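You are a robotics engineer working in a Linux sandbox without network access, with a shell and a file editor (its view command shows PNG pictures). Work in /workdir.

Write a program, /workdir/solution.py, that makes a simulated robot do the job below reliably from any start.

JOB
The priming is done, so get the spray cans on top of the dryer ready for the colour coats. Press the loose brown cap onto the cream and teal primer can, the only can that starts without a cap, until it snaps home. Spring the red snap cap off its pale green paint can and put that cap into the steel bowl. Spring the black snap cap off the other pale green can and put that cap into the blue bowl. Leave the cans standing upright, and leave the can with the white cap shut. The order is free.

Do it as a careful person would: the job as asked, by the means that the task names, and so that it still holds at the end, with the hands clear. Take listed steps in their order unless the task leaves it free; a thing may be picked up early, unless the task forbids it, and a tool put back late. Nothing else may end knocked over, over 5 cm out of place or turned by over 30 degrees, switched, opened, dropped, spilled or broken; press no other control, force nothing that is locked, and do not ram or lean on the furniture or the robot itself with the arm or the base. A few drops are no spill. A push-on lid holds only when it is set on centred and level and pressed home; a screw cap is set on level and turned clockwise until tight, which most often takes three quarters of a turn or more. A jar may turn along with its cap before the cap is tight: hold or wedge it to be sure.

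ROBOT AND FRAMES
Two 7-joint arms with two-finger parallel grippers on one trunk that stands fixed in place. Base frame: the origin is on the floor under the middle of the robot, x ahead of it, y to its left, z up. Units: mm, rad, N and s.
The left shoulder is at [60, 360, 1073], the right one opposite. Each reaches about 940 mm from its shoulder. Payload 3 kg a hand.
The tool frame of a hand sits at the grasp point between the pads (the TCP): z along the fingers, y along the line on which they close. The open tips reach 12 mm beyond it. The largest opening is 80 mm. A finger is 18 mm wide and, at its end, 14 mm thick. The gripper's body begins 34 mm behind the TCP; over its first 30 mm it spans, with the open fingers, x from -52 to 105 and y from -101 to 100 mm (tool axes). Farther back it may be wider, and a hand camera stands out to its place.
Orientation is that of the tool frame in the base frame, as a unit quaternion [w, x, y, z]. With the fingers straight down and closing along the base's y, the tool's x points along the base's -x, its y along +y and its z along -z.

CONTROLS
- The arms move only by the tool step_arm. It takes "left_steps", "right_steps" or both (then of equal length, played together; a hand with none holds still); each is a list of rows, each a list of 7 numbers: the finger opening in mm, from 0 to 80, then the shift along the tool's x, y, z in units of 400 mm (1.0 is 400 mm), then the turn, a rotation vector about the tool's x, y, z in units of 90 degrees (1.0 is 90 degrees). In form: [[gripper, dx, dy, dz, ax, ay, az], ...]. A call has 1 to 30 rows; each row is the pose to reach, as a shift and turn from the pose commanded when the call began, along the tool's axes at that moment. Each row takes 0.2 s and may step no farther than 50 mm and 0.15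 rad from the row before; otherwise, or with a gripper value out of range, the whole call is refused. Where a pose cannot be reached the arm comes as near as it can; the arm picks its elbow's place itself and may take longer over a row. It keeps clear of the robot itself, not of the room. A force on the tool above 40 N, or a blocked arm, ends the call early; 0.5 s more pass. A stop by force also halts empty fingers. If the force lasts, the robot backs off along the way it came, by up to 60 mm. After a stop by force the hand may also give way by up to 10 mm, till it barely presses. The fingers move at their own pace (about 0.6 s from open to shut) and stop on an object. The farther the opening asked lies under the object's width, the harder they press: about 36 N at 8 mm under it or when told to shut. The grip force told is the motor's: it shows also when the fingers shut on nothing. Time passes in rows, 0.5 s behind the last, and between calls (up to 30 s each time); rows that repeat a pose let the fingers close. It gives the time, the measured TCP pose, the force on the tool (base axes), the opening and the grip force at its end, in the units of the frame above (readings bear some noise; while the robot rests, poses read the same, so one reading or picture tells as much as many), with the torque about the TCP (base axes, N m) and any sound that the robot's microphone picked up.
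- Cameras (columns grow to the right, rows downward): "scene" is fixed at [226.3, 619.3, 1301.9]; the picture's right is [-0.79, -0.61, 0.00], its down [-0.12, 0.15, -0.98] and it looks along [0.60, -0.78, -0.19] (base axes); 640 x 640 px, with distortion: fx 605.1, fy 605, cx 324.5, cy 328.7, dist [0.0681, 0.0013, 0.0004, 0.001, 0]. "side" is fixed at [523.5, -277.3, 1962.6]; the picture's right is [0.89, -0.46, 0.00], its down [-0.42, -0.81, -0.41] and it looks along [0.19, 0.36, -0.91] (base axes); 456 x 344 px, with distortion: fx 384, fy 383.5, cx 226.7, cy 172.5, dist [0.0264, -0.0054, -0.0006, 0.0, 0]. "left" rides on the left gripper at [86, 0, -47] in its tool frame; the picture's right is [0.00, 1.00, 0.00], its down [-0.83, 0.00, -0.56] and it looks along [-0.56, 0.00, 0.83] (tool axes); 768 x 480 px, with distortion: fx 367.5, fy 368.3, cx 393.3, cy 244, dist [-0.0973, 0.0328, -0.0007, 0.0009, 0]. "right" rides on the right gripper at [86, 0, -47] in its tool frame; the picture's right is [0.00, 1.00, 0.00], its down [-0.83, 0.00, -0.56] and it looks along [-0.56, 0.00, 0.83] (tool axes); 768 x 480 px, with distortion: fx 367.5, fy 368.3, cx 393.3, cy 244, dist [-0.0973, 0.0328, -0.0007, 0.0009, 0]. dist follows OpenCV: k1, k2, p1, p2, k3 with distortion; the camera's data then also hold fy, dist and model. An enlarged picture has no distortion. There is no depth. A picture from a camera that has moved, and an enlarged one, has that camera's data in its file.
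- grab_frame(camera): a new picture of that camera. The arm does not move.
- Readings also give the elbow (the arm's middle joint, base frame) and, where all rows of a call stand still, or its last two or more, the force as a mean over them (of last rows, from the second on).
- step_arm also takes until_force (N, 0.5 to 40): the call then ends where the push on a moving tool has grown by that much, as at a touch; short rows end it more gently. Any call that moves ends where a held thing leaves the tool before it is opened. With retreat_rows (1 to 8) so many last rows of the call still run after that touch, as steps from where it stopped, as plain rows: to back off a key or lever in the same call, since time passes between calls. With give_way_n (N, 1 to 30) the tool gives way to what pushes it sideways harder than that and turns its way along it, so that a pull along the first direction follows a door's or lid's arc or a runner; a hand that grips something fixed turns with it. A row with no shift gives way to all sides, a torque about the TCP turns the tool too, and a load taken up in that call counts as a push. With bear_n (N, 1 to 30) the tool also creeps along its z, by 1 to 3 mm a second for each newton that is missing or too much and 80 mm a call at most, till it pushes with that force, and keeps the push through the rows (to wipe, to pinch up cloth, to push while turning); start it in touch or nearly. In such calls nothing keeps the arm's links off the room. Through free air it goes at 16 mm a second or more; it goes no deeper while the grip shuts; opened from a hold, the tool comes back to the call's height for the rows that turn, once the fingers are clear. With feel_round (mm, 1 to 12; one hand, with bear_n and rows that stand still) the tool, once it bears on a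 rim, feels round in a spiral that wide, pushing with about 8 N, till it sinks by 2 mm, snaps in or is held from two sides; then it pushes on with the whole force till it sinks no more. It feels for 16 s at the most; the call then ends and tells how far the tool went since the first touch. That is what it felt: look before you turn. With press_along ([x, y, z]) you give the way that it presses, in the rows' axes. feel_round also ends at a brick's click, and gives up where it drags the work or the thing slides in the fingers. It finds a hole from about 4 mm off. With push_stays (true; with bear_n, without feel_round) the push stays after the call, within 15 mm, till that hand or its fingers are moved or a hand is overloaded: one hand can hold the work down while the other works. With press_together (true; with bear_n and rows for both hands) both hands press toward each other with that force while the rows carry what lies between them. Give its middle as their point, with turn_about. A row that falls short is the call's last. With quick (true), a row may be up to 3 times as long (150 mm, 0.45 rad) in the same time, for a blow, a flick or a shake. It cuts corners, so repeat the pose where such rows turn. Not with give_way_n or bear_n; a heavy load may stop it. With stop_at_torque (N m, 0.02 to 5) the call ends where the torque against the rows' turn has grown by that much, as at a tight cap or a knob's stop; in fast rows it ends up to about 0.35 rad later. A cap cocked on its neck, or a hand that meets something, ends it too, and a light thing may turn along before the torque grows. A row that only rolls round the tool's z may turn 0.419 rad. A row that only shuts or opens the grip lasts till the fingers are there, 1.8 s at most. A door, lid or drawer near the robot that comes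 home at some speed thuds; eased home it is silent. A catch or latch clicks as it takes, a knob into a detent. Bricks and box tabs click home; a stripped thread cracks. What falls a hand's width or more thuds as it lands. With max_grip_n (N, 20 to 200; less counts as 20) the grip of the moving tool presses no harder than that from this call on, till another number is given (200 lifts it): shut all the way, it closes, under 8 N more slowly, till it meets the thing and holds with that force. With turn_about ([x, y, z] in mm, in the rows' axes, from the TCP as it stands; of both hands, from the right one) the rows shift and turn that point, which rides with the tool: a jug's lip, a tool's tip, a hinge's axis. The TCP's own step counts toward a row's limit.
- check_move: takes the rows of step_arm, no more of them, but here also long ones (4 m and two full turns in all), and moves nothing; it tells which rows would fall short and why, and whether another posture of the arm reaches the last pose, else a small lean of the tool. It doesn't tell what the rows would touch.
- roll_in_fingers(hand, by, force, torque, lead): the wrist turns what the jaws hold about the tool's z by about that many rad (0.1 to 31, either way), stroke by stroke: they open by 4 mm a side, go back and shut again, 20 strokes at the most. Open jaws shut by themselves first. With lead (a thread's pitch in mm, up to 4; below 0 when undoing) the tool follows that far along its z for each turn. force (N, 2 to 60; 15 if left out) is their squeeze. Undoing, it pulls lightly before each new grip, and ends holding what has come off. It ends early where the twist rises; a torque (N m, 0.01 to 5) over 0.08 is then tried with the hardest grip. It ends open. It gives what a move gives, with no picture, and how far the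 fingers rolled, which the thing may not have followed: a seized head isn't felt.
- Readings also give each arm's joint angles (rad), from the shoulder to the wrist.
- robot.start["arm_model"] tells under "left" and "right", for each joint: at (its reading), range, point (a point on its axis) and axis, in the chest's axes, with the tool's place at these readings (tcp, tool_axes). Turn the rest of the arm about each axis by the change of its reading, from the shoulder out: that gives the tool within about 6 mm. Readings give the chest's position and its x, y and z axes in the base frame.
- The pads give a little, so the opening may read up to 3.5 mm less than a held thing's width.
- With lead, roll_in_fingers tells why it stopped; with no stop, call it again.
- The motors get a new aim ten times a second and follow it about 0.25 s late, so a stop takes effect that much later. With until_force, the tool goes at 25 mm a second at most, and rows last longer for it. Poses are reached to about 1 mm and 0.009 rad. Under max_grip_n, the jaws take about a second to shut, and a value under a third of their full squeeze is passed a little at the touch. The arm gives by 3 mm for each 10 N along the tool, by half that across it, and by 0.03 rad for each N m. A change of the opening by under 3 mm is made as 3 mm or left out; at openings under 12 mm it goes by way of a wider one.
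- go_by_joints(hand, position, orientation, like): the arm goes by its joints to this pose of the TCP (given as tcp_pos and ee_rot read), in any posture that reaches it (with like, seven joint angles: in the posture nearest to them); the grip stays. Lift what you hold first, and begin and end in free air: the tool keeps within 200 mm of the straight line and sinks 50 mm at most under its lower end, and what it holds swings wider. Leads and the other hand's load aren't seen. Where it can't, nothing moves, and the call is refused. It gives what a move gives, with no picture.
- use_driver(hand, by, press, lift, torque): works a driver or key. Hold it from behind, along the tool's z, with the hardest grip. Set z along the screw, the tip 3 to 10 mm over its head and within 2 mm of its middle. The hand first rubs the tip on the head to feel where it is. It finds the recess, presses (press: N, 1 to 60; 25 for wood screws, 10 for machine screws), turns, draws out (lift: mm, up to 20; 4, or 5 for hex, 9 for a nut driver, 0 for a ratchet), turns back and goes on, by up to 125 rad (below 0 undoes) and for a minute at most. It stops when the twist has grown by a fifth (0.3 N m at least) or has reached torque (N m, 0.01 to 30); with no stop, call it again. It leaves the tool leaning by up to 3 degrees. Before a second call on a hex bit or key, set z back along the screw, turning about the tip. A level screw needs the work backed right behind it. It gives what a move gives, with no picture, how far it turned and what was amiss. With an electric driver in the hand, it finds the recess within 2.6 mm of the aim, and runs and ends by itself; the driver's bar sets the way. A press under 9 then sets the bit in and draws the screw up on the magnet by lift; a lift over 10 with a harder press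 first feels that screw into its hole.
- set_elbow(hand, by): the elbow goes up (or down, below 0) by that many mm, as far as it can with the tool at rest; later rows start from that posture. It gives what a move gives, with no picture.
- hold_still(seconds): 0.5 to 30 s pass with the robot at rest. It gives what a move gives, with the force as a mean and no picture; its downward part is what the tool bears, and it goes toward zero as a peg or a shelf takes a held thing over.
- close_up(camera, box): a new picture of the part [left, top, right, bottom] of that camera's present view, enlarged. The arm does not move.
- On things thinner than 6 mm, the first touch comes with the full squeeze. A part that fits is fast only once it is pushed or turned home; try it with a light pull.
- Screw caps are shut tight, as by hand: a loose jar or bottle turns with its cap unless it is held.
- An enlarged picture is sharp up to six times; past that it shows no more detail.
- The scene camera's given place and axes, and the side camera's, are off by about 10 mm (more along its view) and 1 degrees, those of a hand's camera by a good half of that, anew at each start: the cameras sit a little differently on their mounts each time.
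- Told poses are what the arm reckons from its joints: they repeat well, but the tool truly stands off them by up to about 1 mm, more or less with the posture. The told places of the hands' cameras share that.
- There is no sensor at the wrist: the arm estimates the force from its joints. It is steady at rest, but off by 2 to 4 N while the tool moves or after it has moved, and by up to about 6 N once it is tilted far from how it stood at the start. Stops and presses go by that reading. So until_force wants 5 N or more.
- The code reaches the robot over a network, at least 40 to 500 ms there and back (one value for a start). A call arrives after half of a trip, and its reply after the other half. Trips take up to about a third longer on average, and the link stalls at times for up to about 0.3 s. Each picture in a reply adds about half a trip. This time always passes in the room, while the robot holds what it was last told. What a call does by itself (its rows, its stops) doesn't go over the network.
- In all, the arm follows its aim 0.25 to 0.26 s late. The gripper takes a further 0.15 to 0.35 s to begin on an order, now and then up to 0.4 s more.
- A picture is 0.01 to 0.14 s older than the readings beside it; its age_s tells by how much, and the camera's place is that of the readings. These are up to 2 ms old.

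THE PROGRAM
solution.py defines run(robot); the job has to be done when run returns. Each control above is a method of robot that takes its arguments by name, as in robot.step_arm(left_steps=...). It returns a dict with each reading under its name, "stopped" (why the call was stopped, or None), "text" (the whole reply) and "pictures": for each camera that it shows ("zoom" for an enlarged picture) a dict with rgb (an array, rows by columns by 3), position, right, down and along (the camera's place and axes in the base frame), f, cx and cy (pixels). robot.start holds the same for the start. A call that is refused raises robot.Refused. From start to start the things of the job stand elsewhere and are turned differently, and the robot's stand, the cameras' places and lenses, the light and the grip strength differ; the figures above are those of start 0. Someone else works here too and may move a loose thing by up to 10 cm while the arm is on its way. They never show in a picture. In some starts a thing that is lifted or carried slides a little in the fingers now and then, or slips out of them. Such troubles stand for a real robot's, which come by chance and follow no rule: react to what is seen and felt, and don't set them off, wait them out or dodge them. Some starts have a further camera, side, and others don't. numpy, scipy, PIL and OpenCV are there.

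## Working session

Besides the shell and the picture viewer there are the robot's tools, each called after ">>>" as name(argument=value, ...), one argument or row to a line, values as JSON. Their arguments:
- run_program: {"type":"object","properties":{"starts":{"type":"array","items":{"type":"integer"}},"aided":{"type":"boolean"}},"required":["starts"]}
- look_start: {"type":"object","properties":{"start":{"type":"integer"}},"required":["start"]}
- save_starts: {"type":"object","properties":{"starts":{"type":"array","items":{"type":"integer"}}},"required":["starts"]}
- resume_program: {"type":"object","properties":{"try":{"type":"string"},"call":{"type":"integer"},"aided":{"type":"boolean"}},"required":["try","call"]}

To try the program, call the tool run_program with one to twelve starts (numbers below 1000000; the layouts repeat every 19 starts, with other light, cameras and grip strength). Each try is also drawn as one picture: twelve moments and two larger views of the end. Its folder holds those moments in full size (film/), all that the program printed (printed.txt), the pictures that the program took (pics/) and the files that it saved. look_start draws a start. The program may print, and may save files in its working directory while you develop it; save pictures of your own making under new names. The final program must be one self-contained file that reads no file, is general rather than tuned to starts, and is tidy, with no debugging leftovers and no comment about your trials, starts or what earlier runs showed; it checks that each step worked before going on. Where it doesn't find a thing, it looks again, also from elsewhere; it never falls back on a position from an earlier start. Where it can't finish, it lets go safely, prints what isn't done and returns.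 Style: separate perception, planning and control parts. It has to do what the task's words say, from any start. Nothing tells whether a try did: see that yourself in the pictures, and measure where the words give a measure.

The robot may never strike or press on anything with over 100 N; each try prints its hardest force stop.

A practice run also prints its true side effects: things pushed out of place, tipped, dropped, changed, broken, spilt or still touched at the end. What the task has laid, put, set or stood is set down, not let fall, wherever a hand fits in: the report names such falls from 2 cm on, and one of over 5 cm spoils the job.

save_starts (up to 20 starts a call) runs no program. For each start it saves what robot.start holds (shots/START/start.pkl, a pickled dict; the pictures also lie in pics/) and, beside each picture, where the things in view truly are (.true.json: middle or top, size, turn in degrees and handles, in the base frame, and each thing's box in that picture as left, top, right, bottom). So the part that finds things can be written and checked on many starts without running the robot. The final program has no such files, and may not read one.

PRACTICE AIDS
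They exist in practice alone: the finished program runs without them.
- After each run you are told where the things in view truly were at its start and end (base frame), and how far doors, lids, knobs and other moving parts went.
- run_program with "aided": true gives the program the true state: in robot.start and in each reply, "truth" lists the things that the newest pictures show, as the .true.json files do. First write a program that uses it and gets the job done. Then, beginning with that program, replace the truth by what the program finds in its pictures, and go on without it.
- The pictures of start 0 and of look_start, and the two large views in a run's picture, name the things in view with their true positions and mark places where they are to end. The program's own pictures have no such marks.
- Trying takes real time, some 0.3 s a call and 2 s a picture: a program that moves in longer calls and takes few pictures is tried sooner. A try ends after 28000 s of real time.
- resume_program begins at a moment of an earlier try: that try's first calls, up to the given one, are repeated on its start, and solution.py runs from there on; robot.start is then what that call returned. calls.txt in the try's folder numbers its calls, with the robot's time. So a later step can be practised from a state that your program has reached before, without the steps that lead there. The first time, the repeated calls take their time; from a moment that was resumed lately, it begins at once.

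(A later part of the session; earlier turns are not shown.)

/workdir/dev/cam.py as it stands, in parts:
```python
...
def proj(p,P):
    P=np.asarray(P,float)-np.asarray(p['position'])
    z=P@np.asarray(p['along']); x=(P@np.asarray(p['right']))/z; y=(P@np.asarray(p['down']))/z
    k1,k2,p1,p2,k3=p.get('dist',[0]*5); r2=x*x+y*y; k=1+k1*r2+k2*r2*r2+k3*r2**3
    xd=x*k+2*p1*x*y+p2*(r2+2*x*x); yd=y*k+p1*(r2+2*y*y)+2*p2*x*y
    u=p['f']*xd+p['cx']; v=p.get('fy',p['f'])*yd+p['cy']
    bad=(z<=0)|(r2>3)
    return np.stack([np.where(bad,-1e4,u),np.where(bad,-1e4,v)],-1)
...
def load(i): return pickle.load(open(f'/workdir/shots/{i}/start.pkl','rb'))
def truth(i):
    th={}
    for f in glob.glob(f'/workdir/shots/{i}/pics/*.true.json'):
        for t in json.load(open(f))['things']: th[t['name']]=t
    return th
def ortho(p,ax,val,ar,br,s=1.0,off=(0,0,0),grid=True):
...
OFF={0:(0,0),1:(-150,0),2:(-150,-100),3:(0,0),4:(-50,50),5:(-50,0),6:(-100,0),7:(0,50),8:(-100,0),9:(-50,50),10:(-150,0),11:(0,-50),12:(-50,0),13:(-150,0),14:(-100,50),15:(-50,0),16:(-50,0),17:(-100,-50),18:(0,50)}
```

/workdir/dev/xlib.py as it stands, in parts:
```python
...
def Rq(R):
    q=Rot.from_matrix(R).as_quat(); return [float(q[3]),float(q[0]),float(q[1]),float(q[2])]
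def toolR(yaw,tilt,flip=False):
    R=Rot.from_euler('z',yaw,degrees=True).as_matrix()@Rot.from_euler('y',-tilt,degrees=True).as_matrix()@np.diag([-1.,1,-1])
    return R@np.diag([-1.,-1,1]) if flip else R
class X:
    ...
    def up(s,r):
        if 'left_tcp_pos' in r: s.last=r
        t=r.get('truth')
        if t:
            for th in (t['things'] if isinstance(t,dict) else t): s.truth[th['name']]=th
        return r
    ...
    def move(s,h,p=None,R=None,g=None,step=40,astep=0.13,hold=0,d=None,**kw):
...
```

View /workdir/dev/o.png

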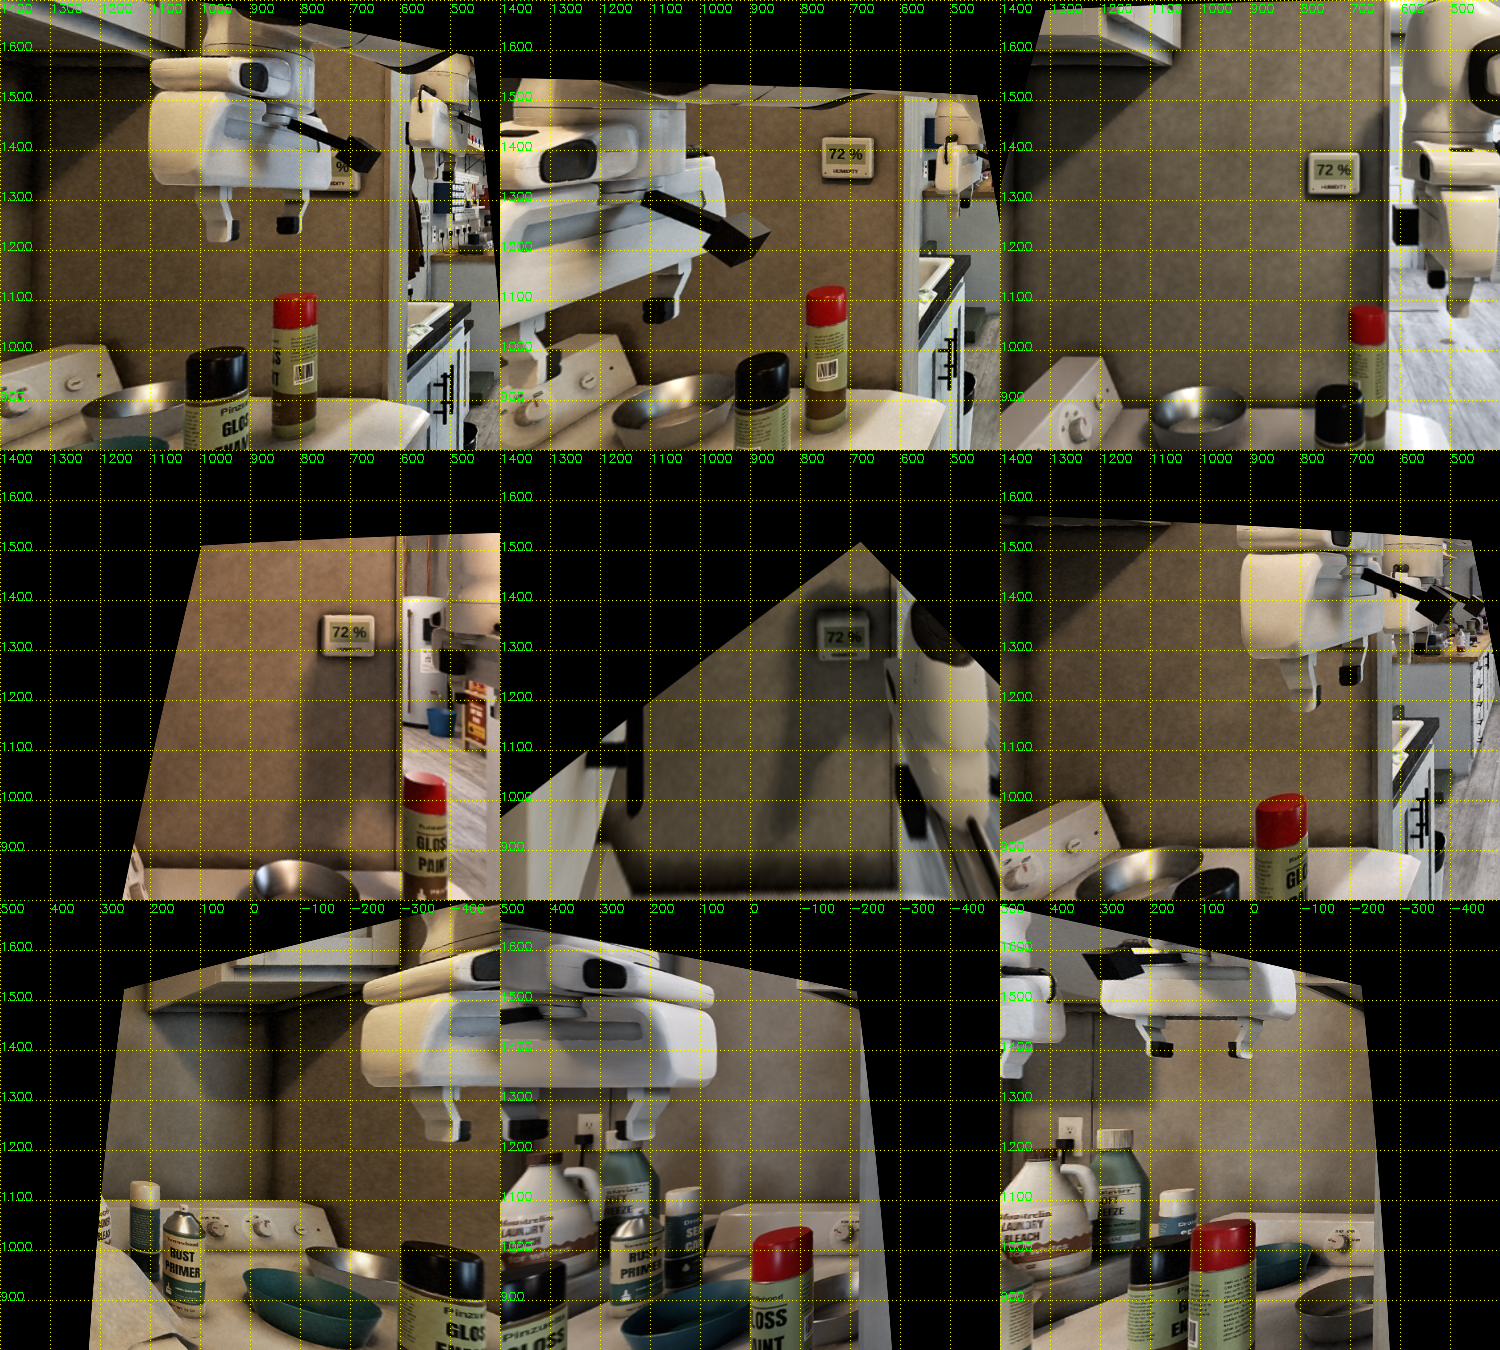

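```bash
cd /workdir; cat > dev/kin.py <<'E'
import numpy as np
UPPER, FORE, OFFSET, WRIST, HAND = 316.0, 384.0, 82.5, 88.0, 207.0
def rz(a):
    a=np.asarray(a,float); c,s,o,z=np.cos(a),np.sin(a),np.ones_like(a),np.zeros_like(a)
    return np.stack([c,-s,z,s,c,z,z,z,o],-1).reshape(a.shape+(3,3))
def ry(a):
    a=np.asarray(a,float); c,s,o,z=np.cos(a),np.sin(a),np.ones_like(a),np.zeros_like(a)
    return np.stack([c,z,s,z,o,z,-s,z,c],-1).reshape(a.shape+(3,3))
def row(a,b,r,n,r2=None):
    return [(*p,q) for p,q in zip(np.linspace(a,b,n),np.linspace(r,r2 or r,n))]
LINKS={
 'upper':row((0,0,60),(0,0,230),57,4)+row((82.5,-56,316),(82.5,56,316),56,3)+[(35,35,275,55)],
 'elbow':[(-45,-35,40,55),(-82.5,0,85,57)],
 'fore':row((0,0,-260),(0,0,-215),57,2)+row((0,40,-185),(0,85,-120),42,3,34)+row((0,90,-85),(0,88,-50),34,2,38)+[(0,80,0,52),(0,35,0,48)],
 'wrist':[(0,-8,0,50),(-45,0,5,48)]+row((-88,0,-42),(-88,0,80),47,5),
 'hand':row((0,-82,-54),(0,82,-54),21,9)+row((0,-72,-82),(0,72,-82),31,7)+[(0,y,-44,11) for y in(-92,92)]+[(97,0,-62,27)]+row((40,0,-95),(70,0,-78),12,2),
}
def fk(q,s):
    q=np.asarray(q,float); S=np.array([60,-360*s,1073.])
    R3=rz(s*q[...,0])@ry(q[...,1])@rz(s*q[...,2]); E=S+R3@[OFFSET,0,UPPER]
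    R4=R3@ry(q[...,3]); W=E+R4@[-OFFSET,0,FORE]
    R5=R4@rz(s*q[...,4]); R6=R5@ry(q[...,5]); R7=R6@rz(s*q[...,6])
    T=W+R6@[-WRIST,0,HAND]
    return {'upper':(S+0*T,R3),'elbow':(E,R4),'fore':(W,R5),'wrist':(W,R6),'hand':(T,R7)}
def spheres(q,s):
    F=fk(q,s); out=[]
    for k,L in LINKS.items():
        L=np.array(L); o,R=F[k]
        out.append(np.c_[o+L[:,:3]@R.T,L[:,3]])
    return np.vstack(out)
E
cat > dev/t1.py <<'E'
import sys; sys.path.insert(0,'dev')
from cam import *
from kin import *
ims=[]
for i,c in [(3,'scene'),(10,'scene'),(11,'scene'),(2,'side'),(1,'side'),(8,'scene')]:
    st=load(i); p=st['pictures'][c]; k=640/p['rgb'].shape[1]
    im=np.zeros((640,640,3),np.uint8); a=cv2.resize(p['rgb'][:,:,::-1],None,fx=k,fy=k); im[:a.shape[0]]=a
    for h,s in(('left',-1),('right',1)):
        q=st['arm_model'][h]['at']; print(fk(q,s)['hand'][0]-st[h+'_tcp_pos'])
        m=np.zeros((640,640),np.uint8)
        for sp in spheres(q,s):
            uv=proj(p,sp[:3])*k; d=(sp[:3]-p['position'])@p['along']
            if d>80 and abs(uv).max()<2000: cv2.circle(m,tuple(int(v) for v in uv),int(k*p['f']*sp[3]/d),255,-1)
        cv2.drawContours(im,cv2.findContours(m,cv2.RETR_LIST,cv2.CHAIN_APPROX_NONE)[0],-1,(0,255,0) if s<0 else (0,0,255),1)
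    ims.append(im)
cv2.imwrite('dev/o.png',np.vstack([np.hstack(ims[:3]),np.hstack(ims[3:])]))
E
python3 dev/t1.py | head -4
```

```text
[ 0.10172842  0.04922293 -0.1401346 ]
[0.04056275 0.09430534 0.11172829]
[-0.00489717  0.01085843 -0.05721799]
[ 0.16021135  0.07759317 -0.14334706]
```

View /workdir/dev/o.png

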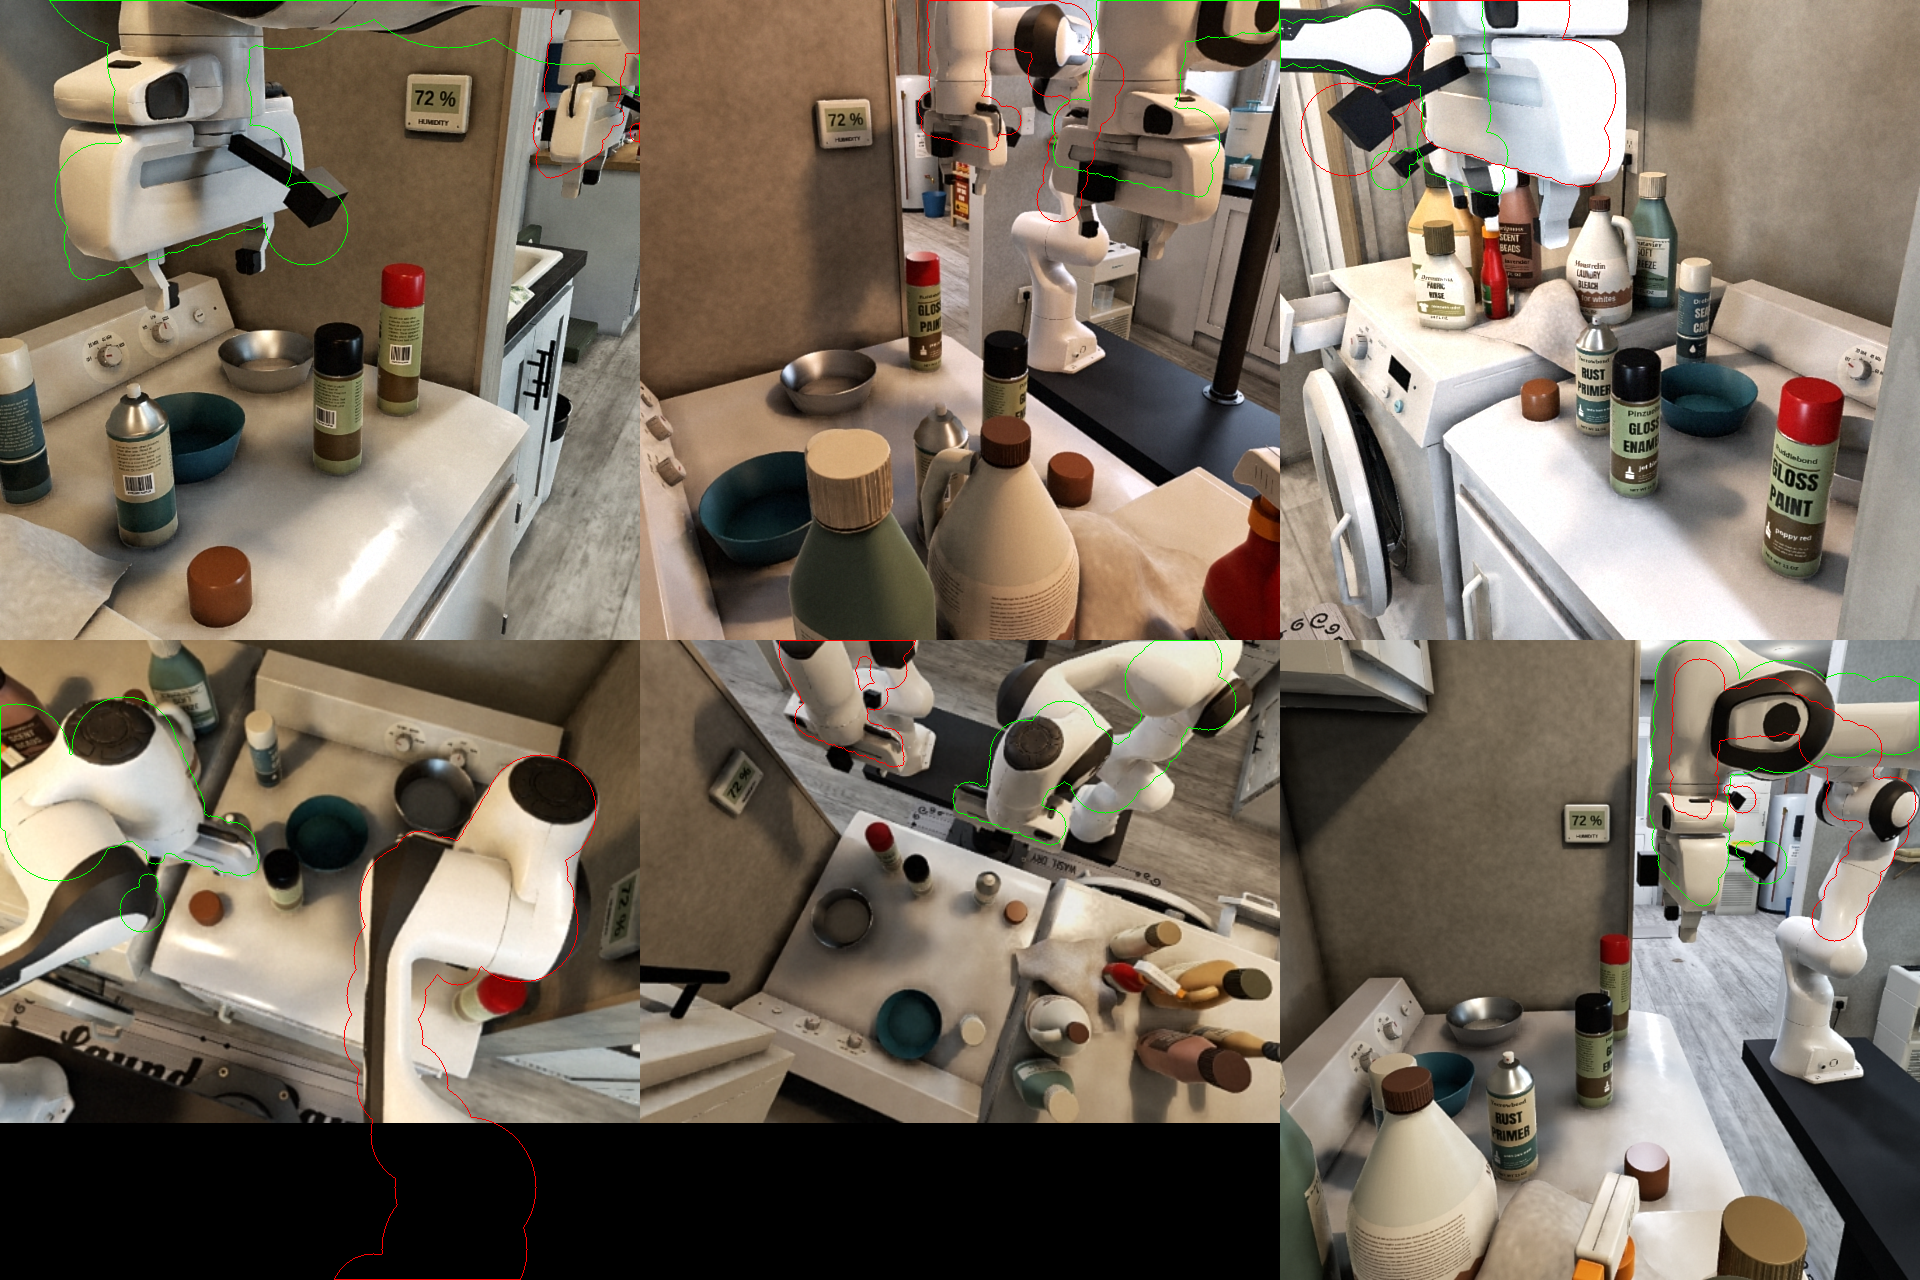

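```bash
cd /workdir; cat >> dev/kin.py <<'E'
LIM=np.array([[-2.86234, 2.86234], [-1.72788, 1.72788], [-2.86234, 2.86234], [0.10472, 3.03687], [-2.86234, 2.86234], [-0.57596, 3.12414], [-3.64774, 2.07694]])
def wrap(a,lo=-np.pi): return (a-lo)%(2*np.pi)+lo
def ik(p,R,s,r7=None):
    r7=np.arange(LIM[6,0],LIM[6,1],0.03) if r7 is None else np.asarray(r7)
    S=np.array([60,-360*s,1073.]); R6=R@rz(-s*r7); D=p-R6@[-WRIST,0,HAND]-S
    a,b=np.hypot(OFFSET,UPPER),np.hypot(OFFSET,FORE)
    with np.errstate(invalid='ignore'):
        r4=np.arctan(OFFSET/UPPER)+np.arctan(OFFSET/FORE)+np.arccos(((D*D).sum(-1)-a*a-b*b)/(2*a*b))
        v=ry(-r4)@[OFFSET,0,UPPER]+[-OFFSET,0,FORE]; w=np.einsum('nji,nj->ni',R6,D)
        half=np.arccos(v[:,2]/np.hypot(w[:,0],w[:,2]))
    out=[]
    for sg in(1,-1):
        r6=wrap(np.arctan2(-w[:,0],w[:,2])+sg*half,-1.8)
        u=np.einsum('nij,nj->ni',ry(r6),w); a5=wrap(np.arctan2(0,v[:,0])-np.arctan2(u[:,1],u[:,0]))
        R3=R6@ry(-r6)@rz(-a5)@ry(-r4)
        for f in(1,-1):
            r2=f*np.arccos(np.clip(R3[:,2,2],-1,1)); a1=np.arctan2(f*R3[:,1,2],f*R3[:,0,2]); a3=np.arctan2(f*R3[:,2,1],-f*R3[:,2,0])
            out.append(np.stack([s*a1,r2,s*a3,r4,s*a5,r6,r7],-1))
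    q=np.vstack(out)
    return q[((q>LIM[:,0]+0.03)&(q<LIM[:,1]-0.03)).all(1)]
E
cat dev/xlib.py dev/kin.py - > solution.py <<'E'
SG={'left':-1,'right':1}
def run(robot):
    np.set_printoptions(precision=3)
    x=X(robot)
    def gj(h,p,R,pick):
        Q=ik(np.array(p,float),R,SG[h]); q=Q[np.argmin(pick(Q))]
        t=x.last['t']
        try: r=x.up(robot.go_by_joints(hand=h,position=[float(v) for v in p],orientation=Rq(R),like=[float(v) for v in q]))
        except robot.Refused as e: print('refused',e); return
        print('want',q,'got',np.array(r[h+'_joint angles']),'dt %.1f'%(r['t']-t),np.array(r[h+'_tcp_pos'])-p,r['stopped'],[l for l in r['text'].split('\n') if not l.startswith(('left','right','chest','t:'))])
    def cur(h): return np.array(x.last[h+'_joint angles'])
    near=lambda h:(lambda Q:((Q-cur(h))**2).sum(1))
    gj('left',[450,200,1300],toolR(0,0),near('left'))
    gj('left',[450,200,1300],toolR(0,0),lambda Q:((Q-cur('left')-[.5,0,-.5,0,0,0,0])**2).sum(1))
    for i in range(2):
        x.move('left',d=[0,0,10],hold=8); print(cur('left'))
    x.move('left',d=[50,0,0],step=5); print(cur('left'))
    gj('left',[450,200,1300],toolR(0,0),lambda Q:((Q-cur('left')+[1.2,0,-1.2,0,0,0,0])**2).sum(1))
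    for i in range(2):
        x.move('left',d=[0,0,10],hold=8); print(cur('left'))
    x.move('left',d=[50,0,0],step=5); print(cur('left'))
    gj('right',[430,-200,1300],toolR(0,0),near('right'))
    gj('left',[400,120,1400],toolR(-90,56),near('left'))
    x.move('left',d=[0,0,5],step=5); print(cur('left'))
    for yaw in (0,90,180,-45):
        gj('right',[400,-200,1280],toolR(yaw,0),near('right'))
        robot.grab_frame(camera='left')
    gj('left',[400,120,1400],toolR(-90,90),near('left'))
    gj('right',[400,-200,1330],toolR(0,0),near('right'))
    robot.grab_frame(camera='left')
    for yaw in (90,180):
        gj('right',[400,-200,1330],toolR(yaw,0),near('right'))
        robot.grab_frame(camera='left')
    robot.grab_frame(camera='scene')
    gj('right',[400,-200,1330],toolR(0,30,True),near('right'))
    gj('right',[400,-200,1330],toolR(0,0),near('right'))
    gj('right',[450,-500,1200],toolR(-40,0),near('right'))
E
```

```text
(no output)
```

>>> run_program(
  starts=[0],
  aided=true,
)

```text
start 0: the program ran to its end; ended at 63 s after 31 calls; force stops 0; side effects: none; picture: runs/003_start0/film.png
truly, at the start (base frame, mm): primer can middle [874.0, 192.0, 1007.0], turned -128.0 degrees; red paint can middle [695.0, -215.0, 1023.0], turned 121.0 degrees; red paint can cap middle [695.0, -215.0, 1116.0], turned 121.0 degrees; dog food bowl middle [952.0, -229.0, 935.0], turned 121.0 degrees; black paint can middle [669.0, -1.0, 1007.0], turned -93.0 degrees; black paint can cap middle [669.0, -1.0, 1084.0], turned -93.0 degrees; dog water bowl middle [834.0, 5.0, 938.0], turned 88.0 degrees; primer can cap middle [660.0, 210.0, 934.0], turned 0.0 degrees; fabric rinse bottle cap middle [635.0, 520.0, 1146.0], turned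 -48.0 degrees; fabric rinse bottle middle [635.0, 520.0, 1069.0], turned -48.0 degrees
truly, at the end (base frame, mm): primer can middle [874.0, 192.0, 1007.0], turned -128.0 degrees; red paint can middle [695.0, -215.0, 1023.0], turned 121.0 degrees; red paint can cap middle [695.0, -215.0, 1116.0], turned 121.0 degrees; dog food bowl middle [952.0, -229.0, 935.0], turned 121.0 degrees; black paint can middle [669.0, -1.0, 1007.0], turned -93.0 degrees; black paint can cap middle [669.0, -1.0, 1084.0], turned -93.0 degrees; dog water bowl middle [834.0, 5.0, 938.0], turned 88.0 degrees; dog treat pouch middle [766.0, -572.0, 925.0]
49  1.645  0.342] got [ 0.222 -0.394  0.126  1.887  0.049  1.642  0.342] dt 1.2 [ 0.1 -0.5  0.3] None []
want [ 0.75  -0.408 -0.27   1.885 -0.106  1.651  0.492] got [ 0.703 -0.405 -0.236  1.887 -0.093  1.648  0.478] dt 1.9 [-0.3 -0.1  0.2] None []
[ 0.7   -0.396 -0.232  1.852 -0.089  1.674  0.476]
[ 0.7   -0.384 -0.232  1.815 -0.086  1.698  0.473]
[ 0.681 -0.241 -0.276  1.681 -0.065  1.691  0.403]
want [-0.421 -0.496  0.579  1.877  0.265  1.686  0.132] got [-0.429 -0.497  0.585  1.876  0.269  1.688  0.127] dt 3.0 [ 0.  -0.1 -0.5] None []
[-0.429 -0.487  0.581  1.841  0.264  1.712  0.134]
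[-0.431 -0.473  0.581  1.806  0.257  1.737  0.14 ]
[-0.459 -0.302  0.648  1.674  0.182  1.71   0.192]
want [ 0.202 -0.45   0.15   1.933  0.065  1.654  0.342] got [ 0.209 -0.449  0.143  1.934  0.063  1.655  0.344] dt 1.4 [ 0.1 -0.5 -0.3] None []
want [-0.086 -0.622  0.181  2.062  1.079  1.578 -1.428] got [-0.072 -0.62   0.173  2.061  1.073  1.573 -1.429] dt 3.3 [-0.4  0.   0.7] None []
[-0.072 -0.616  0.171  2.047  1.072  1.58  -1.419]
want [ 0.188 -0.552  0.175  2.063  0.092  1.624  0.342] got [ 0.192 -0.552  0.173  2.065  0.091  1.623  0.346] dt 1.3 [-0.4  0.6 -0.3] None []
want [ 0.526 -0.542 -0.06   2.064 -0.031  1.619 -1.098] got [ 0.532 -0.541 -0.065  2.061 -0.033  1.623 -1.098] dt 3.5 [-0.4 -0.1  0.4] None []
want [ 0.928 -0.584 -0.333  2.059 -0.182  1.64  -2.508] got [ 0.902 -0.579 -0.316  2.059 -0.171  1.639 -2.52 ] dt 3.5 [-0.3 -0.2  0.3] None []
want [-0.046 -0.584  0.332  2.059  0.181  1.64   1.032] got [-0.037 -0.579  0.325  2.058  0.178  1.641  1.033] dt 6.5 [ 0.4 -0.4 -0.4] None []
refused it found no way there; nothing moved
want [ 0.084 -0.512  0.237  1.89   0.117  1.751  0.312] got [ 0.098 -0.513  0.227  1.892  0.115  1.747  0.319] dt 2.9 [ 0.  -0.2  0. ] None []
want [ 0.449 -0.492 -0.006  1.892 -0.003  1.741 -1.128] got [ 0.436 -0.492  0.002  1.892  0.003  1.742 -1.131] dt 3.5 [-0.1  0.   0.3] None []
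want [ 0.813 -0.515 -0.248  1.89  -0.123  1.752 -2.568] got [ 0.796 -0.511 -0.239  1.888 -0.115  1.752 -2.573] dt 3.5 [0.3 0.3 0.1] None []
want [ 0.739 -0.801 -0.1    2.26  -0.4    1.268 -2.448] got [ 0.738 -0.801 -0.099  2.26  -0.401  1.267 -2.447] dt 2.8 [0.  0.1 0.2] None []
want [ 0.084 -0.512  0.237  1.89   0.117  1.751  0.312] got [ 0.077 -0.513  0.241  1.89   0.122  1.751  0.309] dt 4.9 [0.3 0.3 0.2] None []
want [-0.289 -0.46  -0.045  2.206 -0.02   1.395  0.372] got [-0.279 -0.459 -0.056  2.206 -0.017  1.395  0.37 ] dt 1.7 [-0.1  0.   0.1] None []
```

```bash
cd /workdir; ls runs/003_start0/pics | grep png; cat > dev/t1.py <<'E'
import sys; sys.path.insert(0,'dev')
from cam import *
fs=sorted(glob.glob('runs/003_start0/pics/*left.png'))[1:]
ims=[]
for f,(yaw,z) in zip(fs,[(0,1280),(90,1280),(180,1280),(-45,1280),(0,1330),(90,1330),(180,1330)]):
    p=json.load(open(f[:-4]+'.json')); p['rgb']=cv2.imread(f)[:,:,::-1]
    if z==1280: continue
    im=ortho(p,1,-200,(z+240,z-40),(540,260),0.5,grid=False)
    for k in range(-40,241,20): im[int((240-k)*2)%560,::5]=(0,255,255); cv2.putText(im,str(k),(0,(240-k)*2),0,0.4,(0,255,0))
    for k in range(-120,141,20): im[::5,int((140-k)*2)%560]=(0,255,255); cv2.putText(im,str(k),((140-k)*2,10),0,0.4,(0,255,0))
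    ims.append(im)
cv2.imwrite('dev/o.png',np.hstack(ims))
E
python3 dev/t1.py
```

```text
000_left.png
000_right.png
000_scene.png
000_side.png
019_left.png
021_left.png
024_left.png
027_left.png
030_left.png
033_left.png
035_left.png
036_scene.png
```

View /workdir/dev/o.png

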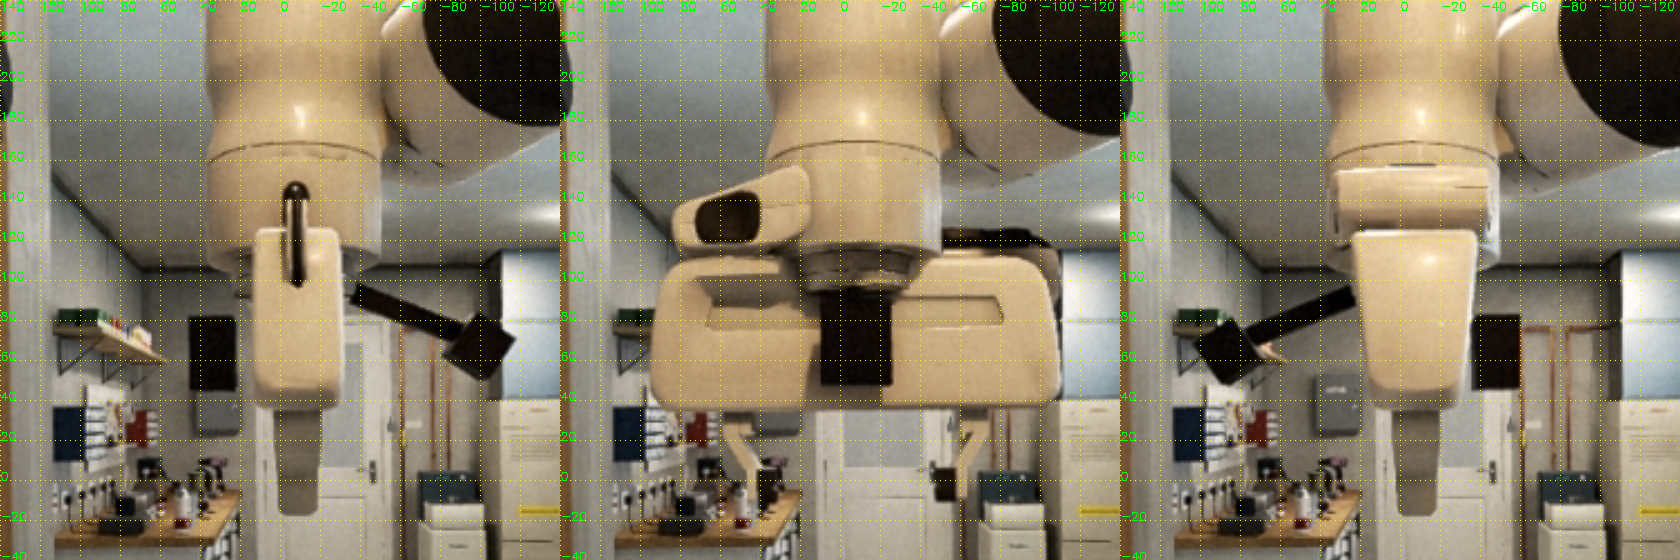

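```bash
cd /workdir; cat > dev/feas.py <<'E'
import sys; sys.path.insert(0,'/workdir/dev')
from cam import *
from kin import *
import kin
from xlib import toolR
L=dict(kin.LINKS)
L['wrist']=[(0,-8,0,50),(-45,0,5,46)]+row((-88,0,-42),(-88,0,70),46,5)
L['hand']=row((0,-82,-54),(0,82,-54),21,9)+row((0,-75,-82),(0,75,-82),28,7)+[(0,y,-44,11) for y in(-92,92)]+[(94,0,-65,23)]+row((40,0,-92),(68,0,-80),12,2)+[(-38,y,z,18) for y in(-14,14) for z in(-55,-72)]+[(x,-68,-130,25) for x in(-14,14)]+[(0,70,-115,20)]+[(0,y*sg,z,r) for sg in(1,-1) for y,z,r in((47,3,11),(48,-10,11),(56,-25,12))]
LA={k:np.array(v,float) for k,v in L.items()}
RAD=np.concatenate([v[:,3] for v in LA.values()])
def sph(q,s):
    F=fk(q,s); out=[]
    for k,A in LA.items():
        o,R=F[k]; out.append(o[...,None,:]+(A[:,:3]*[1,s,1])@np.swapaxes(R,-1,-2))
    return np.concatenate(out,-2)
BOX=np.array([[500,1400,-370,285,0,910],[1110,1400,-370,285,0,1060],[600,1400,-900,-390,0,2500],[650,800,-400,-365,1280,1420],[950,1400,-400,400,1480,2500],[450,1400,310,1000,0,970],[570,1400,440,1000,0,1270],[820,1400,298,1000,0,1260],[660,870,320,600,0,1065],[720,830,240,330,930,985]],float)
def clear(P,r,W):
    B=W['box']; d=np.maximum(B[:,0::2]-P[...,None,:],P[...,None,:]-B[:,1::2])
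    c=(np.linalg.norm(np.maximum(d,0),axis=-1)+np.minimum(d.max(-1),0)).min(-1)
    for n,(x,y,R,top) in W['cyl'].items():
        a=np.hypot(P[...,0]-x,P[...,1]-y)-R; b=P[...,2]-top
        c=np.minimum(c,np.hypot(np.maximum(a,0),np.maximum(b,0))+np.minimum(np.maximum(a,b),0))
    for n,(x,y,top) in W['bowl'].items():
        a=np.hypot(P[...,0]-x,P[...,1]-y)-62; b=P[...,2]-910; e=np.array([23,top-910.]); t=np.clip((a*e[0]+b*e[1])/(e@e),0,1)
        c=np.minimum(c,np.hypot(a-t*e[0],b-t*e[1])+8)
    return (c-r).min(-1)
def world(i):
    th=truth(i); o=OFF[i]; B=BOX+np.array([o[0]]*2+[o[1]]*2+[0,0]); g=lambda n:th[n]['centre'][:2]
    return {'box':B,'cyl':{'red':(*g('red paint can'),33,1140),'black':(*g('black paint can'),33,1108),'primer':(*g('primer can'),33,1108),'white':(990+o[0],200+o[1],29,1115),'brown':(660+o[0],210+o[1],33,958)},'bowl':{'steel':(*g('dog food bowl'),961),'blue':(*g('dog water bowl'),966)}}
def wo(W,*n): return {**W,'cyl':{k:v for k,v in W['cyl'].items() if k not in n}}
def best(poses,s,W,allq=False):
    res=[]
    H=LA['hand']
    for tag,p,R in poses:
        if clear(p+(H[:,:3]*[1,s,1])@R.T,H[:,3],W)<0: continue
        Q=ik(p,R,s); Q=Q[Q[:,3]>0.62]
        if not len(Q): continue
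        Q=Q[::max(1,len(Q)//16)]
        c=clear(sph(Q,s),RAD,W)
        if allq: res+=[(cc,tag,q) for cc,q in zip(c,Q) if cc>0]
        else: res.append((c.max(),tag,Q[c.argmax()]))
    return sorted(res,key=lambda r:-r[0])
def bearing(p,s): return np.degrees(np.arctan2(p[1]+360*s,p[0]-60))
def places(W,b,s):
    x,y,top=W['bowl'][b]; a=bearing((x,y),s); u=np.array([np.cos(np.radians(a)),np.sin(np.radians(a)),0]); n=np.array([-u[1],u[0],0])
    return [((t,dy,k,l,dz),np.array([x,y,958.+dz])-k*u+l*n,toolR(a+dy,t,True)) for t in(0,15,25,35,45,55) for dy in(-30,-15,0,15,30) for k,l in((0,0),(22,0),(12,18),(12,-18)) for dz in (0,10)]
def holds(W,c,s):
    x,y,_,top=W['cyl'][c]; a=bearing((x,y),s)
    return [((round(a+dy),t,f,z),np.array([x,y,z])-4*toolR(a+dy,t,f)[:,2],toolR(a+dy,t,f)) for dy in range(-80,81,10) for t in(82,90) for f in(False,True) for z in ((top-70,) if not f else (top-140,top-110))]
def pulls(W,c,s):
    x,y,_,top=W['cyl'][c]; a=bearing((x,y),s)
    return [((round(a+dy),t,f),np.array([x,y,top-12.]),toolR(a+dy,t,f)) for dy in range(-90,91,30) for t in(0,20,35) for f in(False,True)]
if __name__=='__main__':
  f=lambda r:'%4.0f %-22s'%(r[0][0],r[0][1]) if r else ' '*27
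  for i in range(19):
    W=world(i); print('--',i)
    for c,b in(('red','steel'),('black','blue')):
        for s in(1,-1):
            pl=places(W,b,s); r3=best(pl,s,wo(W,'red','black','primer','brown'))
            if not r3: continue
            print(c[:3],'R' if s>0 else 'L','all',f(best(pl,s,wo(W,'brown'))),'own %4.0f'%(best(pl,s,wo(W,c,'brown'))or[[-99]])[0][0],'none %4.0f'%r3[0][0],'| hold',f(best(holds(W,c,-s),-s,wo(W,c,'brown'))),'pull %4.0f'%(best(pulls(W,c,s),s,wo(W,c))or[[-99]])[0][0])
E
time python3 dev/feas.py | sed 's/  */ /g'
```

```text
-- 0
red R all -9 (25, 0, 22, 0, 0) own 29 none 29 | hold 73 (-2, 82, True, 1030) pull 106
bla R all -4 (15, 15, 12, -18, 10) own 32 none 32 | hold 41 (-41, 82, True, 998) pull 131
bla L all 15 (35, -30, 12, 18, 10) own 32 none 32 | hold 41 (-19, 82, True, 998) pull 132
-- 1
red R all 33 (0, -15, 0, 0, 10) own 33 none 33 | hold 49 (29, 90, True, 1030) pull 70
red L all -14 (25, -30, 22, 0, 10) own 11 none 33 | hold 53 (42, 82, True, 1030) pull 71
bla R all -9 (45, -30, 22, 0, 10) own 10 none 15 | hold 20 (-23, 90, True, 998) pull 43
bla L all 18 (25, -15, 22, 0, 10) own 18 none 18 | hold 15 (-29, 82, False, 1038) pull 58
-- 2
red R all 22 (35, 30, 0, 0, 10) own 22 none 22 | hold 43 (-92, 90, True, 1030) pull 33
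bla R all 24 (0, -15, 0, 0, 10) own 32 none 32 | hold 41 (-7, 82, True, 998) pull 90
bla L all 24 (0, 15, 0, 0, 10) own 32 none 32 | hold 41 (12, 82, True, 998) pull 83
-- 3
red R all -9 (25, -30, 12, -18, 0) own 29 none 29 | hold 44 (-14, 82, True, 1030) pull 73
bla R all -1 (45, -30, 22, 0, 10) own 16 none 16 | hold 41 (-44, 82, True, 998) pull 127
bla L all 15 (35, 30, 12, -18, 10) own 17 none 26 | hold 41 (15, 82, True, 998) pull 126
-- 4
red R all 33 (25, -30, 0, 0, 10) own 33 none 33 | hold 73 (5, 82, True, 1030) pull 100
red L all 9 (45, 15, 22, 0, 10) own 20 none 20 | hold 73 (21, 82, True, 1030) pull 104
bla R all own -9 none 5 | hold 21 (-43, 90, True, 998) pull 34
bla L all -4 (15, -30, 22, 0, 10) own 32 none 32 | hold 19 (-36, 82, False, 1038) pull 65
-- 5
red R all 10 (45, -15, 12, -18, 10) own 10 none 33 | hold 73 (-50, 82, True, 1030) pull 113
bla R all 25 (25, -30, 0, 0, 0) own 25 none 32 | hold 10 (-96, 90, False, 1038) pull 73
bla L all 30 (15, 0, 0, 0, 10) own 30 none 32 | hold 12 (48, 82, False, 1038) pull 29
-- 6
red R all 20 (35, 30, 12, -18, 10) own 33 none 33 | hold 73 (31, 82, True, 1030) pull 132
bla L all 2 (45, 30, 22, 0, 10) own 4 none 15 | hold 41 (-10, 82, True, 998) pull 66
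-- 7
red R all 29 (25, 0, 22, 0, 10) own 29 none 29 | hold 73 (49, 82, True, 1030) pull 106
bla R all -37 (45, 15, 22, 0, 10) own -31 none 15 | hold 32 (-28, 90, True, 998) pull 42
bla L all -6 (15, -30, 12, 18, 10) own 21 none 32 | hold 41 (-22, 82, True, 998) pull 65
-- 8
red R all 29 (25, -30, 0, 0, 10) own 33 none 33 | hold 73 (-40, 82, True, 1030) pull 111
bla R all -23 (45, -15, 12, -18, 10) own 5 none 5 | hold 41 (18, 82, True, 998) pull 127
bla L all -19 (45, 15, 22, 0, 10) own 5 none 5 | hold 41 (-17, 82, True, 998) pull 119
-- 9
red R all 31 (15, 0, 0, 0, 10) own 33 none 33 | hold 44 (-57, 82, True, 1030) pull 58
red L all 9 (45, 30, 12, -18, 10) own 9 none 20 | hold 45 (-60, 90, True, 1030) pull 56
bla L all 16 (25, -15, 0, 0, 10) own 18 none 32 | hold 41 (43, 82, True, 998) pull 55
-- 10
red R all 33 (0, 15, 0, 0, 10) own 33 none 33 | hold 73 (-63, 82, True, 1030) pull 135
red L all 25 (25, 0, 22, 0, 10) own 33 none 33 | hold 73 (-34, 82, True, 1030) pull 142
bla R all 15 (35, 0, 22, 0, 10) own 15 none 15 | hold 41 (30, 82, True, 998) pull 136
bla L all 14 (25, 15, 12, -18, 10) own 20 none 20 | hold 41 (-37, 82, True, 998) pull 134
-- 11
red R all -2 (25, -30, 12, 18, 0) own 33 none 33 | hold 28 (-25, 82, False, 1070) pull 81
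bla R all -19 (25, 15, 12, -18, 10) own 23 none 26 | hold 41 (23, 82, True, 998) pull 100
bla L all -24 (45, 30, 12, -18, 10) own 4 none 26 | hold 41 (44, 82, True, 998) pull 99
-- 12
red R all 20 (35, -30, 22, 0, 10) own 20 none 20 | hold 73 (34, 82, True, 1030) pull 122
bla R all 4 (45, 15, 22, 0, 10) own 4 none 32 | hold 41 (-4, 82, True, 998) pull 90
bla L all 6 (25, -30, 12, 18, 10) own 17 none 32 | hold 41 (-20, 82, True, 998) pull 86
-- 13
red R all 29 (0, 30, 0, 0, 10) own 29 none 29 | hold 2 (-81, 82, True, 1030) pull 82
red L all 33 (25, -15, 0, 0, 10) own 33 none 33 | hold 53 (111, 90, True, 1030) pull 82
bla R all 4 (45, 30, 12, -18, 10) own 4 none 15 | hold 41 (-17, 82, True, 998) pull 87
bla L all -13 (45, 0, 22, 0, 10) own -13 none 21 | hold 41 (-41, 82, True, 998) pull 89
-- 14
red R all 33 (25, 15, 0, 0, 10) own 33 none 33 | hold 73 (45, 82, True, 1030) pull 103
red L all 20 (35, 30, 12, -18, 10) own 33 none 33 | hold 73 (54, 82, True, 1030) pull 88
bla R all 13 (0, 15, 12, -18, 0) own 13 none 32 | hold 37 (-43, 82, True, 998) pull 70
bla L all 23 (0, 15, 0, 0, 10) own 32 none 32 | hold 41 (-27, 82, True, 998) pull 78
-- 15
red R all 22 (0, -30, 12, 18, 10) own 33 none 33 | hold 70 (-36, 82, True, 1030) pull 108
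bla R all 24 (25, 30, 0, 0, 10) own 32 none 32 | hold 41 (-50, 82, True, 998) pull 154
bla L all 0 (45, -30, 12, 18, 10) own 32 none 32 | hold 41 (-46, 82, True, 998) pull 154
-- 16
red R all 27 (25, 0, 22, 0, 10) own 29 none 29 | hold 64 (41, 82, True, 1030) pull 95
bla R all -15 (35, 15, 22, 0, 0) own 5 none 15 | hold 32 (-39, 90, True, 998) pull 43
bla L all -30 (35, 0, 22, 0, 0) own 7 none 15 | hold 41 (-27, 82, True, 998) pull 53
-- 17
red R all 33 (0, -30, 0, 0, 10) own 33 none 33 | hold 73 (-40, 82, True, 1030) pull 105
bla R all 32 (25, 15, 0, 0, 10) own 32 none 32 | hold 41 (15, 82, True, 998) pull 159
bla L all 14 (35, 30, 12, -18, 10) own 25 none 26 | hold 41 (-43, 82, True, 998) pull 154
-- 18
red R all 27 (35, -30, 0, 0, 10) own 27 none 27 | hold 32 (-77, 90, True, 1000) pull 34
bla R all -52 (45, -15, 12, -18, 10) own 5 none 5 | hold 33 (54, 82, True, 998) pull 59
bla L all -12 (15, 15, 22, 0, 10) own 2 none 32 | hold 32 (60, 82, True, 998) pull 44
real	0m54.626s
user	0m52.602s
sys	0m1.946s
```

```bash
cd /workdir; cat > dev/t1.py <<'E'
import sys; sys.path.insert(0,'dev')
from kin import *
from scipy.spatial.transform import Rotation as Rot
np.set_printoptions(precision=3,suppress=True)
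def J(q,s):
    p,R=fk(q,s)['hand']; o=[]
    for i in range(7):
        d=q.copy(); d[i]+=1e-5; p2,R2=fk(d,s)['hand']; o.append(np.r_[(p2-p)/1e3,Rot.from_matrix(R2@R.T).as_rotvec()]/1e-5)
    return np.array(o).T
for q,exp in [([0.7,-0.384,-0.232,1.815,-0.086,1.698,0.473],[0.681,-0.241,-0.276,1.681,-0.065,1.691,0.403]),([-0.431,-0.473,0.581,1.806,0.257,1.737,0.14],[-0.459,-0.302,0.648,1.674,0.182,1.71,0.192])]:
    q=np.array(q)
    for k in range(10): q=q+np.linalg.pinv(J(q,-1))@[0.005,0,0,0,0,0]
    print(q,exp)
from feas import *
W=world(0)
h=best(holds(W,'red',-1),-1,wo(W,'red'),True)
for c,t,q in [r for r in h if r[1][1]==90][:60:6]: print(round(c),t,q)
E
python3 dev/t1.py
```

```text
[ 0.691 -0.242 -0.284  1.681 -0.067  1.69   0.407] [0.681, -0.241, -0.276, 1.681, -0.065, 1.691, 0.403]
[-0.469 -0.305  0.653  1.676  0.187  1.71   0.187] [-0.459, -0.302, 0.648, 1.674, 0.182, 1.71, 0.192]
64 (-2, 90, True, 1030) [ 1.1  0.9 -0.4  1.3 -1.8  0.8 -0.8]
64 (-12, 90, True, 1030) [ 0.7  0.8  0.2  1.4 -2.3  0.9 -0.8]
61 (-12, 90, True, 1030) [ 1.6  1.6 -1.6  1.4 -0.7 -0.1 -0.9]
54 (-22, 90, True, 1030) [-1.7 -1.7  1.4  0.9 -2.7 -0.2  1.3]
54 (-22, 90, True, 1030) [ 1.5  1.5 -1.5  1.1 -2.1  0.   0.4]
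45 (-22, 90, True, 1030) [ 0.8  0.8 -0.   1.4 -2.5  0.7 -0.5]
44 (-32, 90, True, 1030) [-1.6 -1.3  1.8  1.2 -2.8  0.3  0.9]
44 (-32, 90, True, 1030) [ 1.4  1.  -0.9  1.3 -2.7  0.4  0.3]
43 (8, 90, False, 1070) [ 0.2  1.3  1.3  1.3 -2.8  1.6  1.8]
43 (-22, 90, False, 1070) [ 1.5  1.5 -1.6  1.  -2.3 -0.1 -2.4]
```

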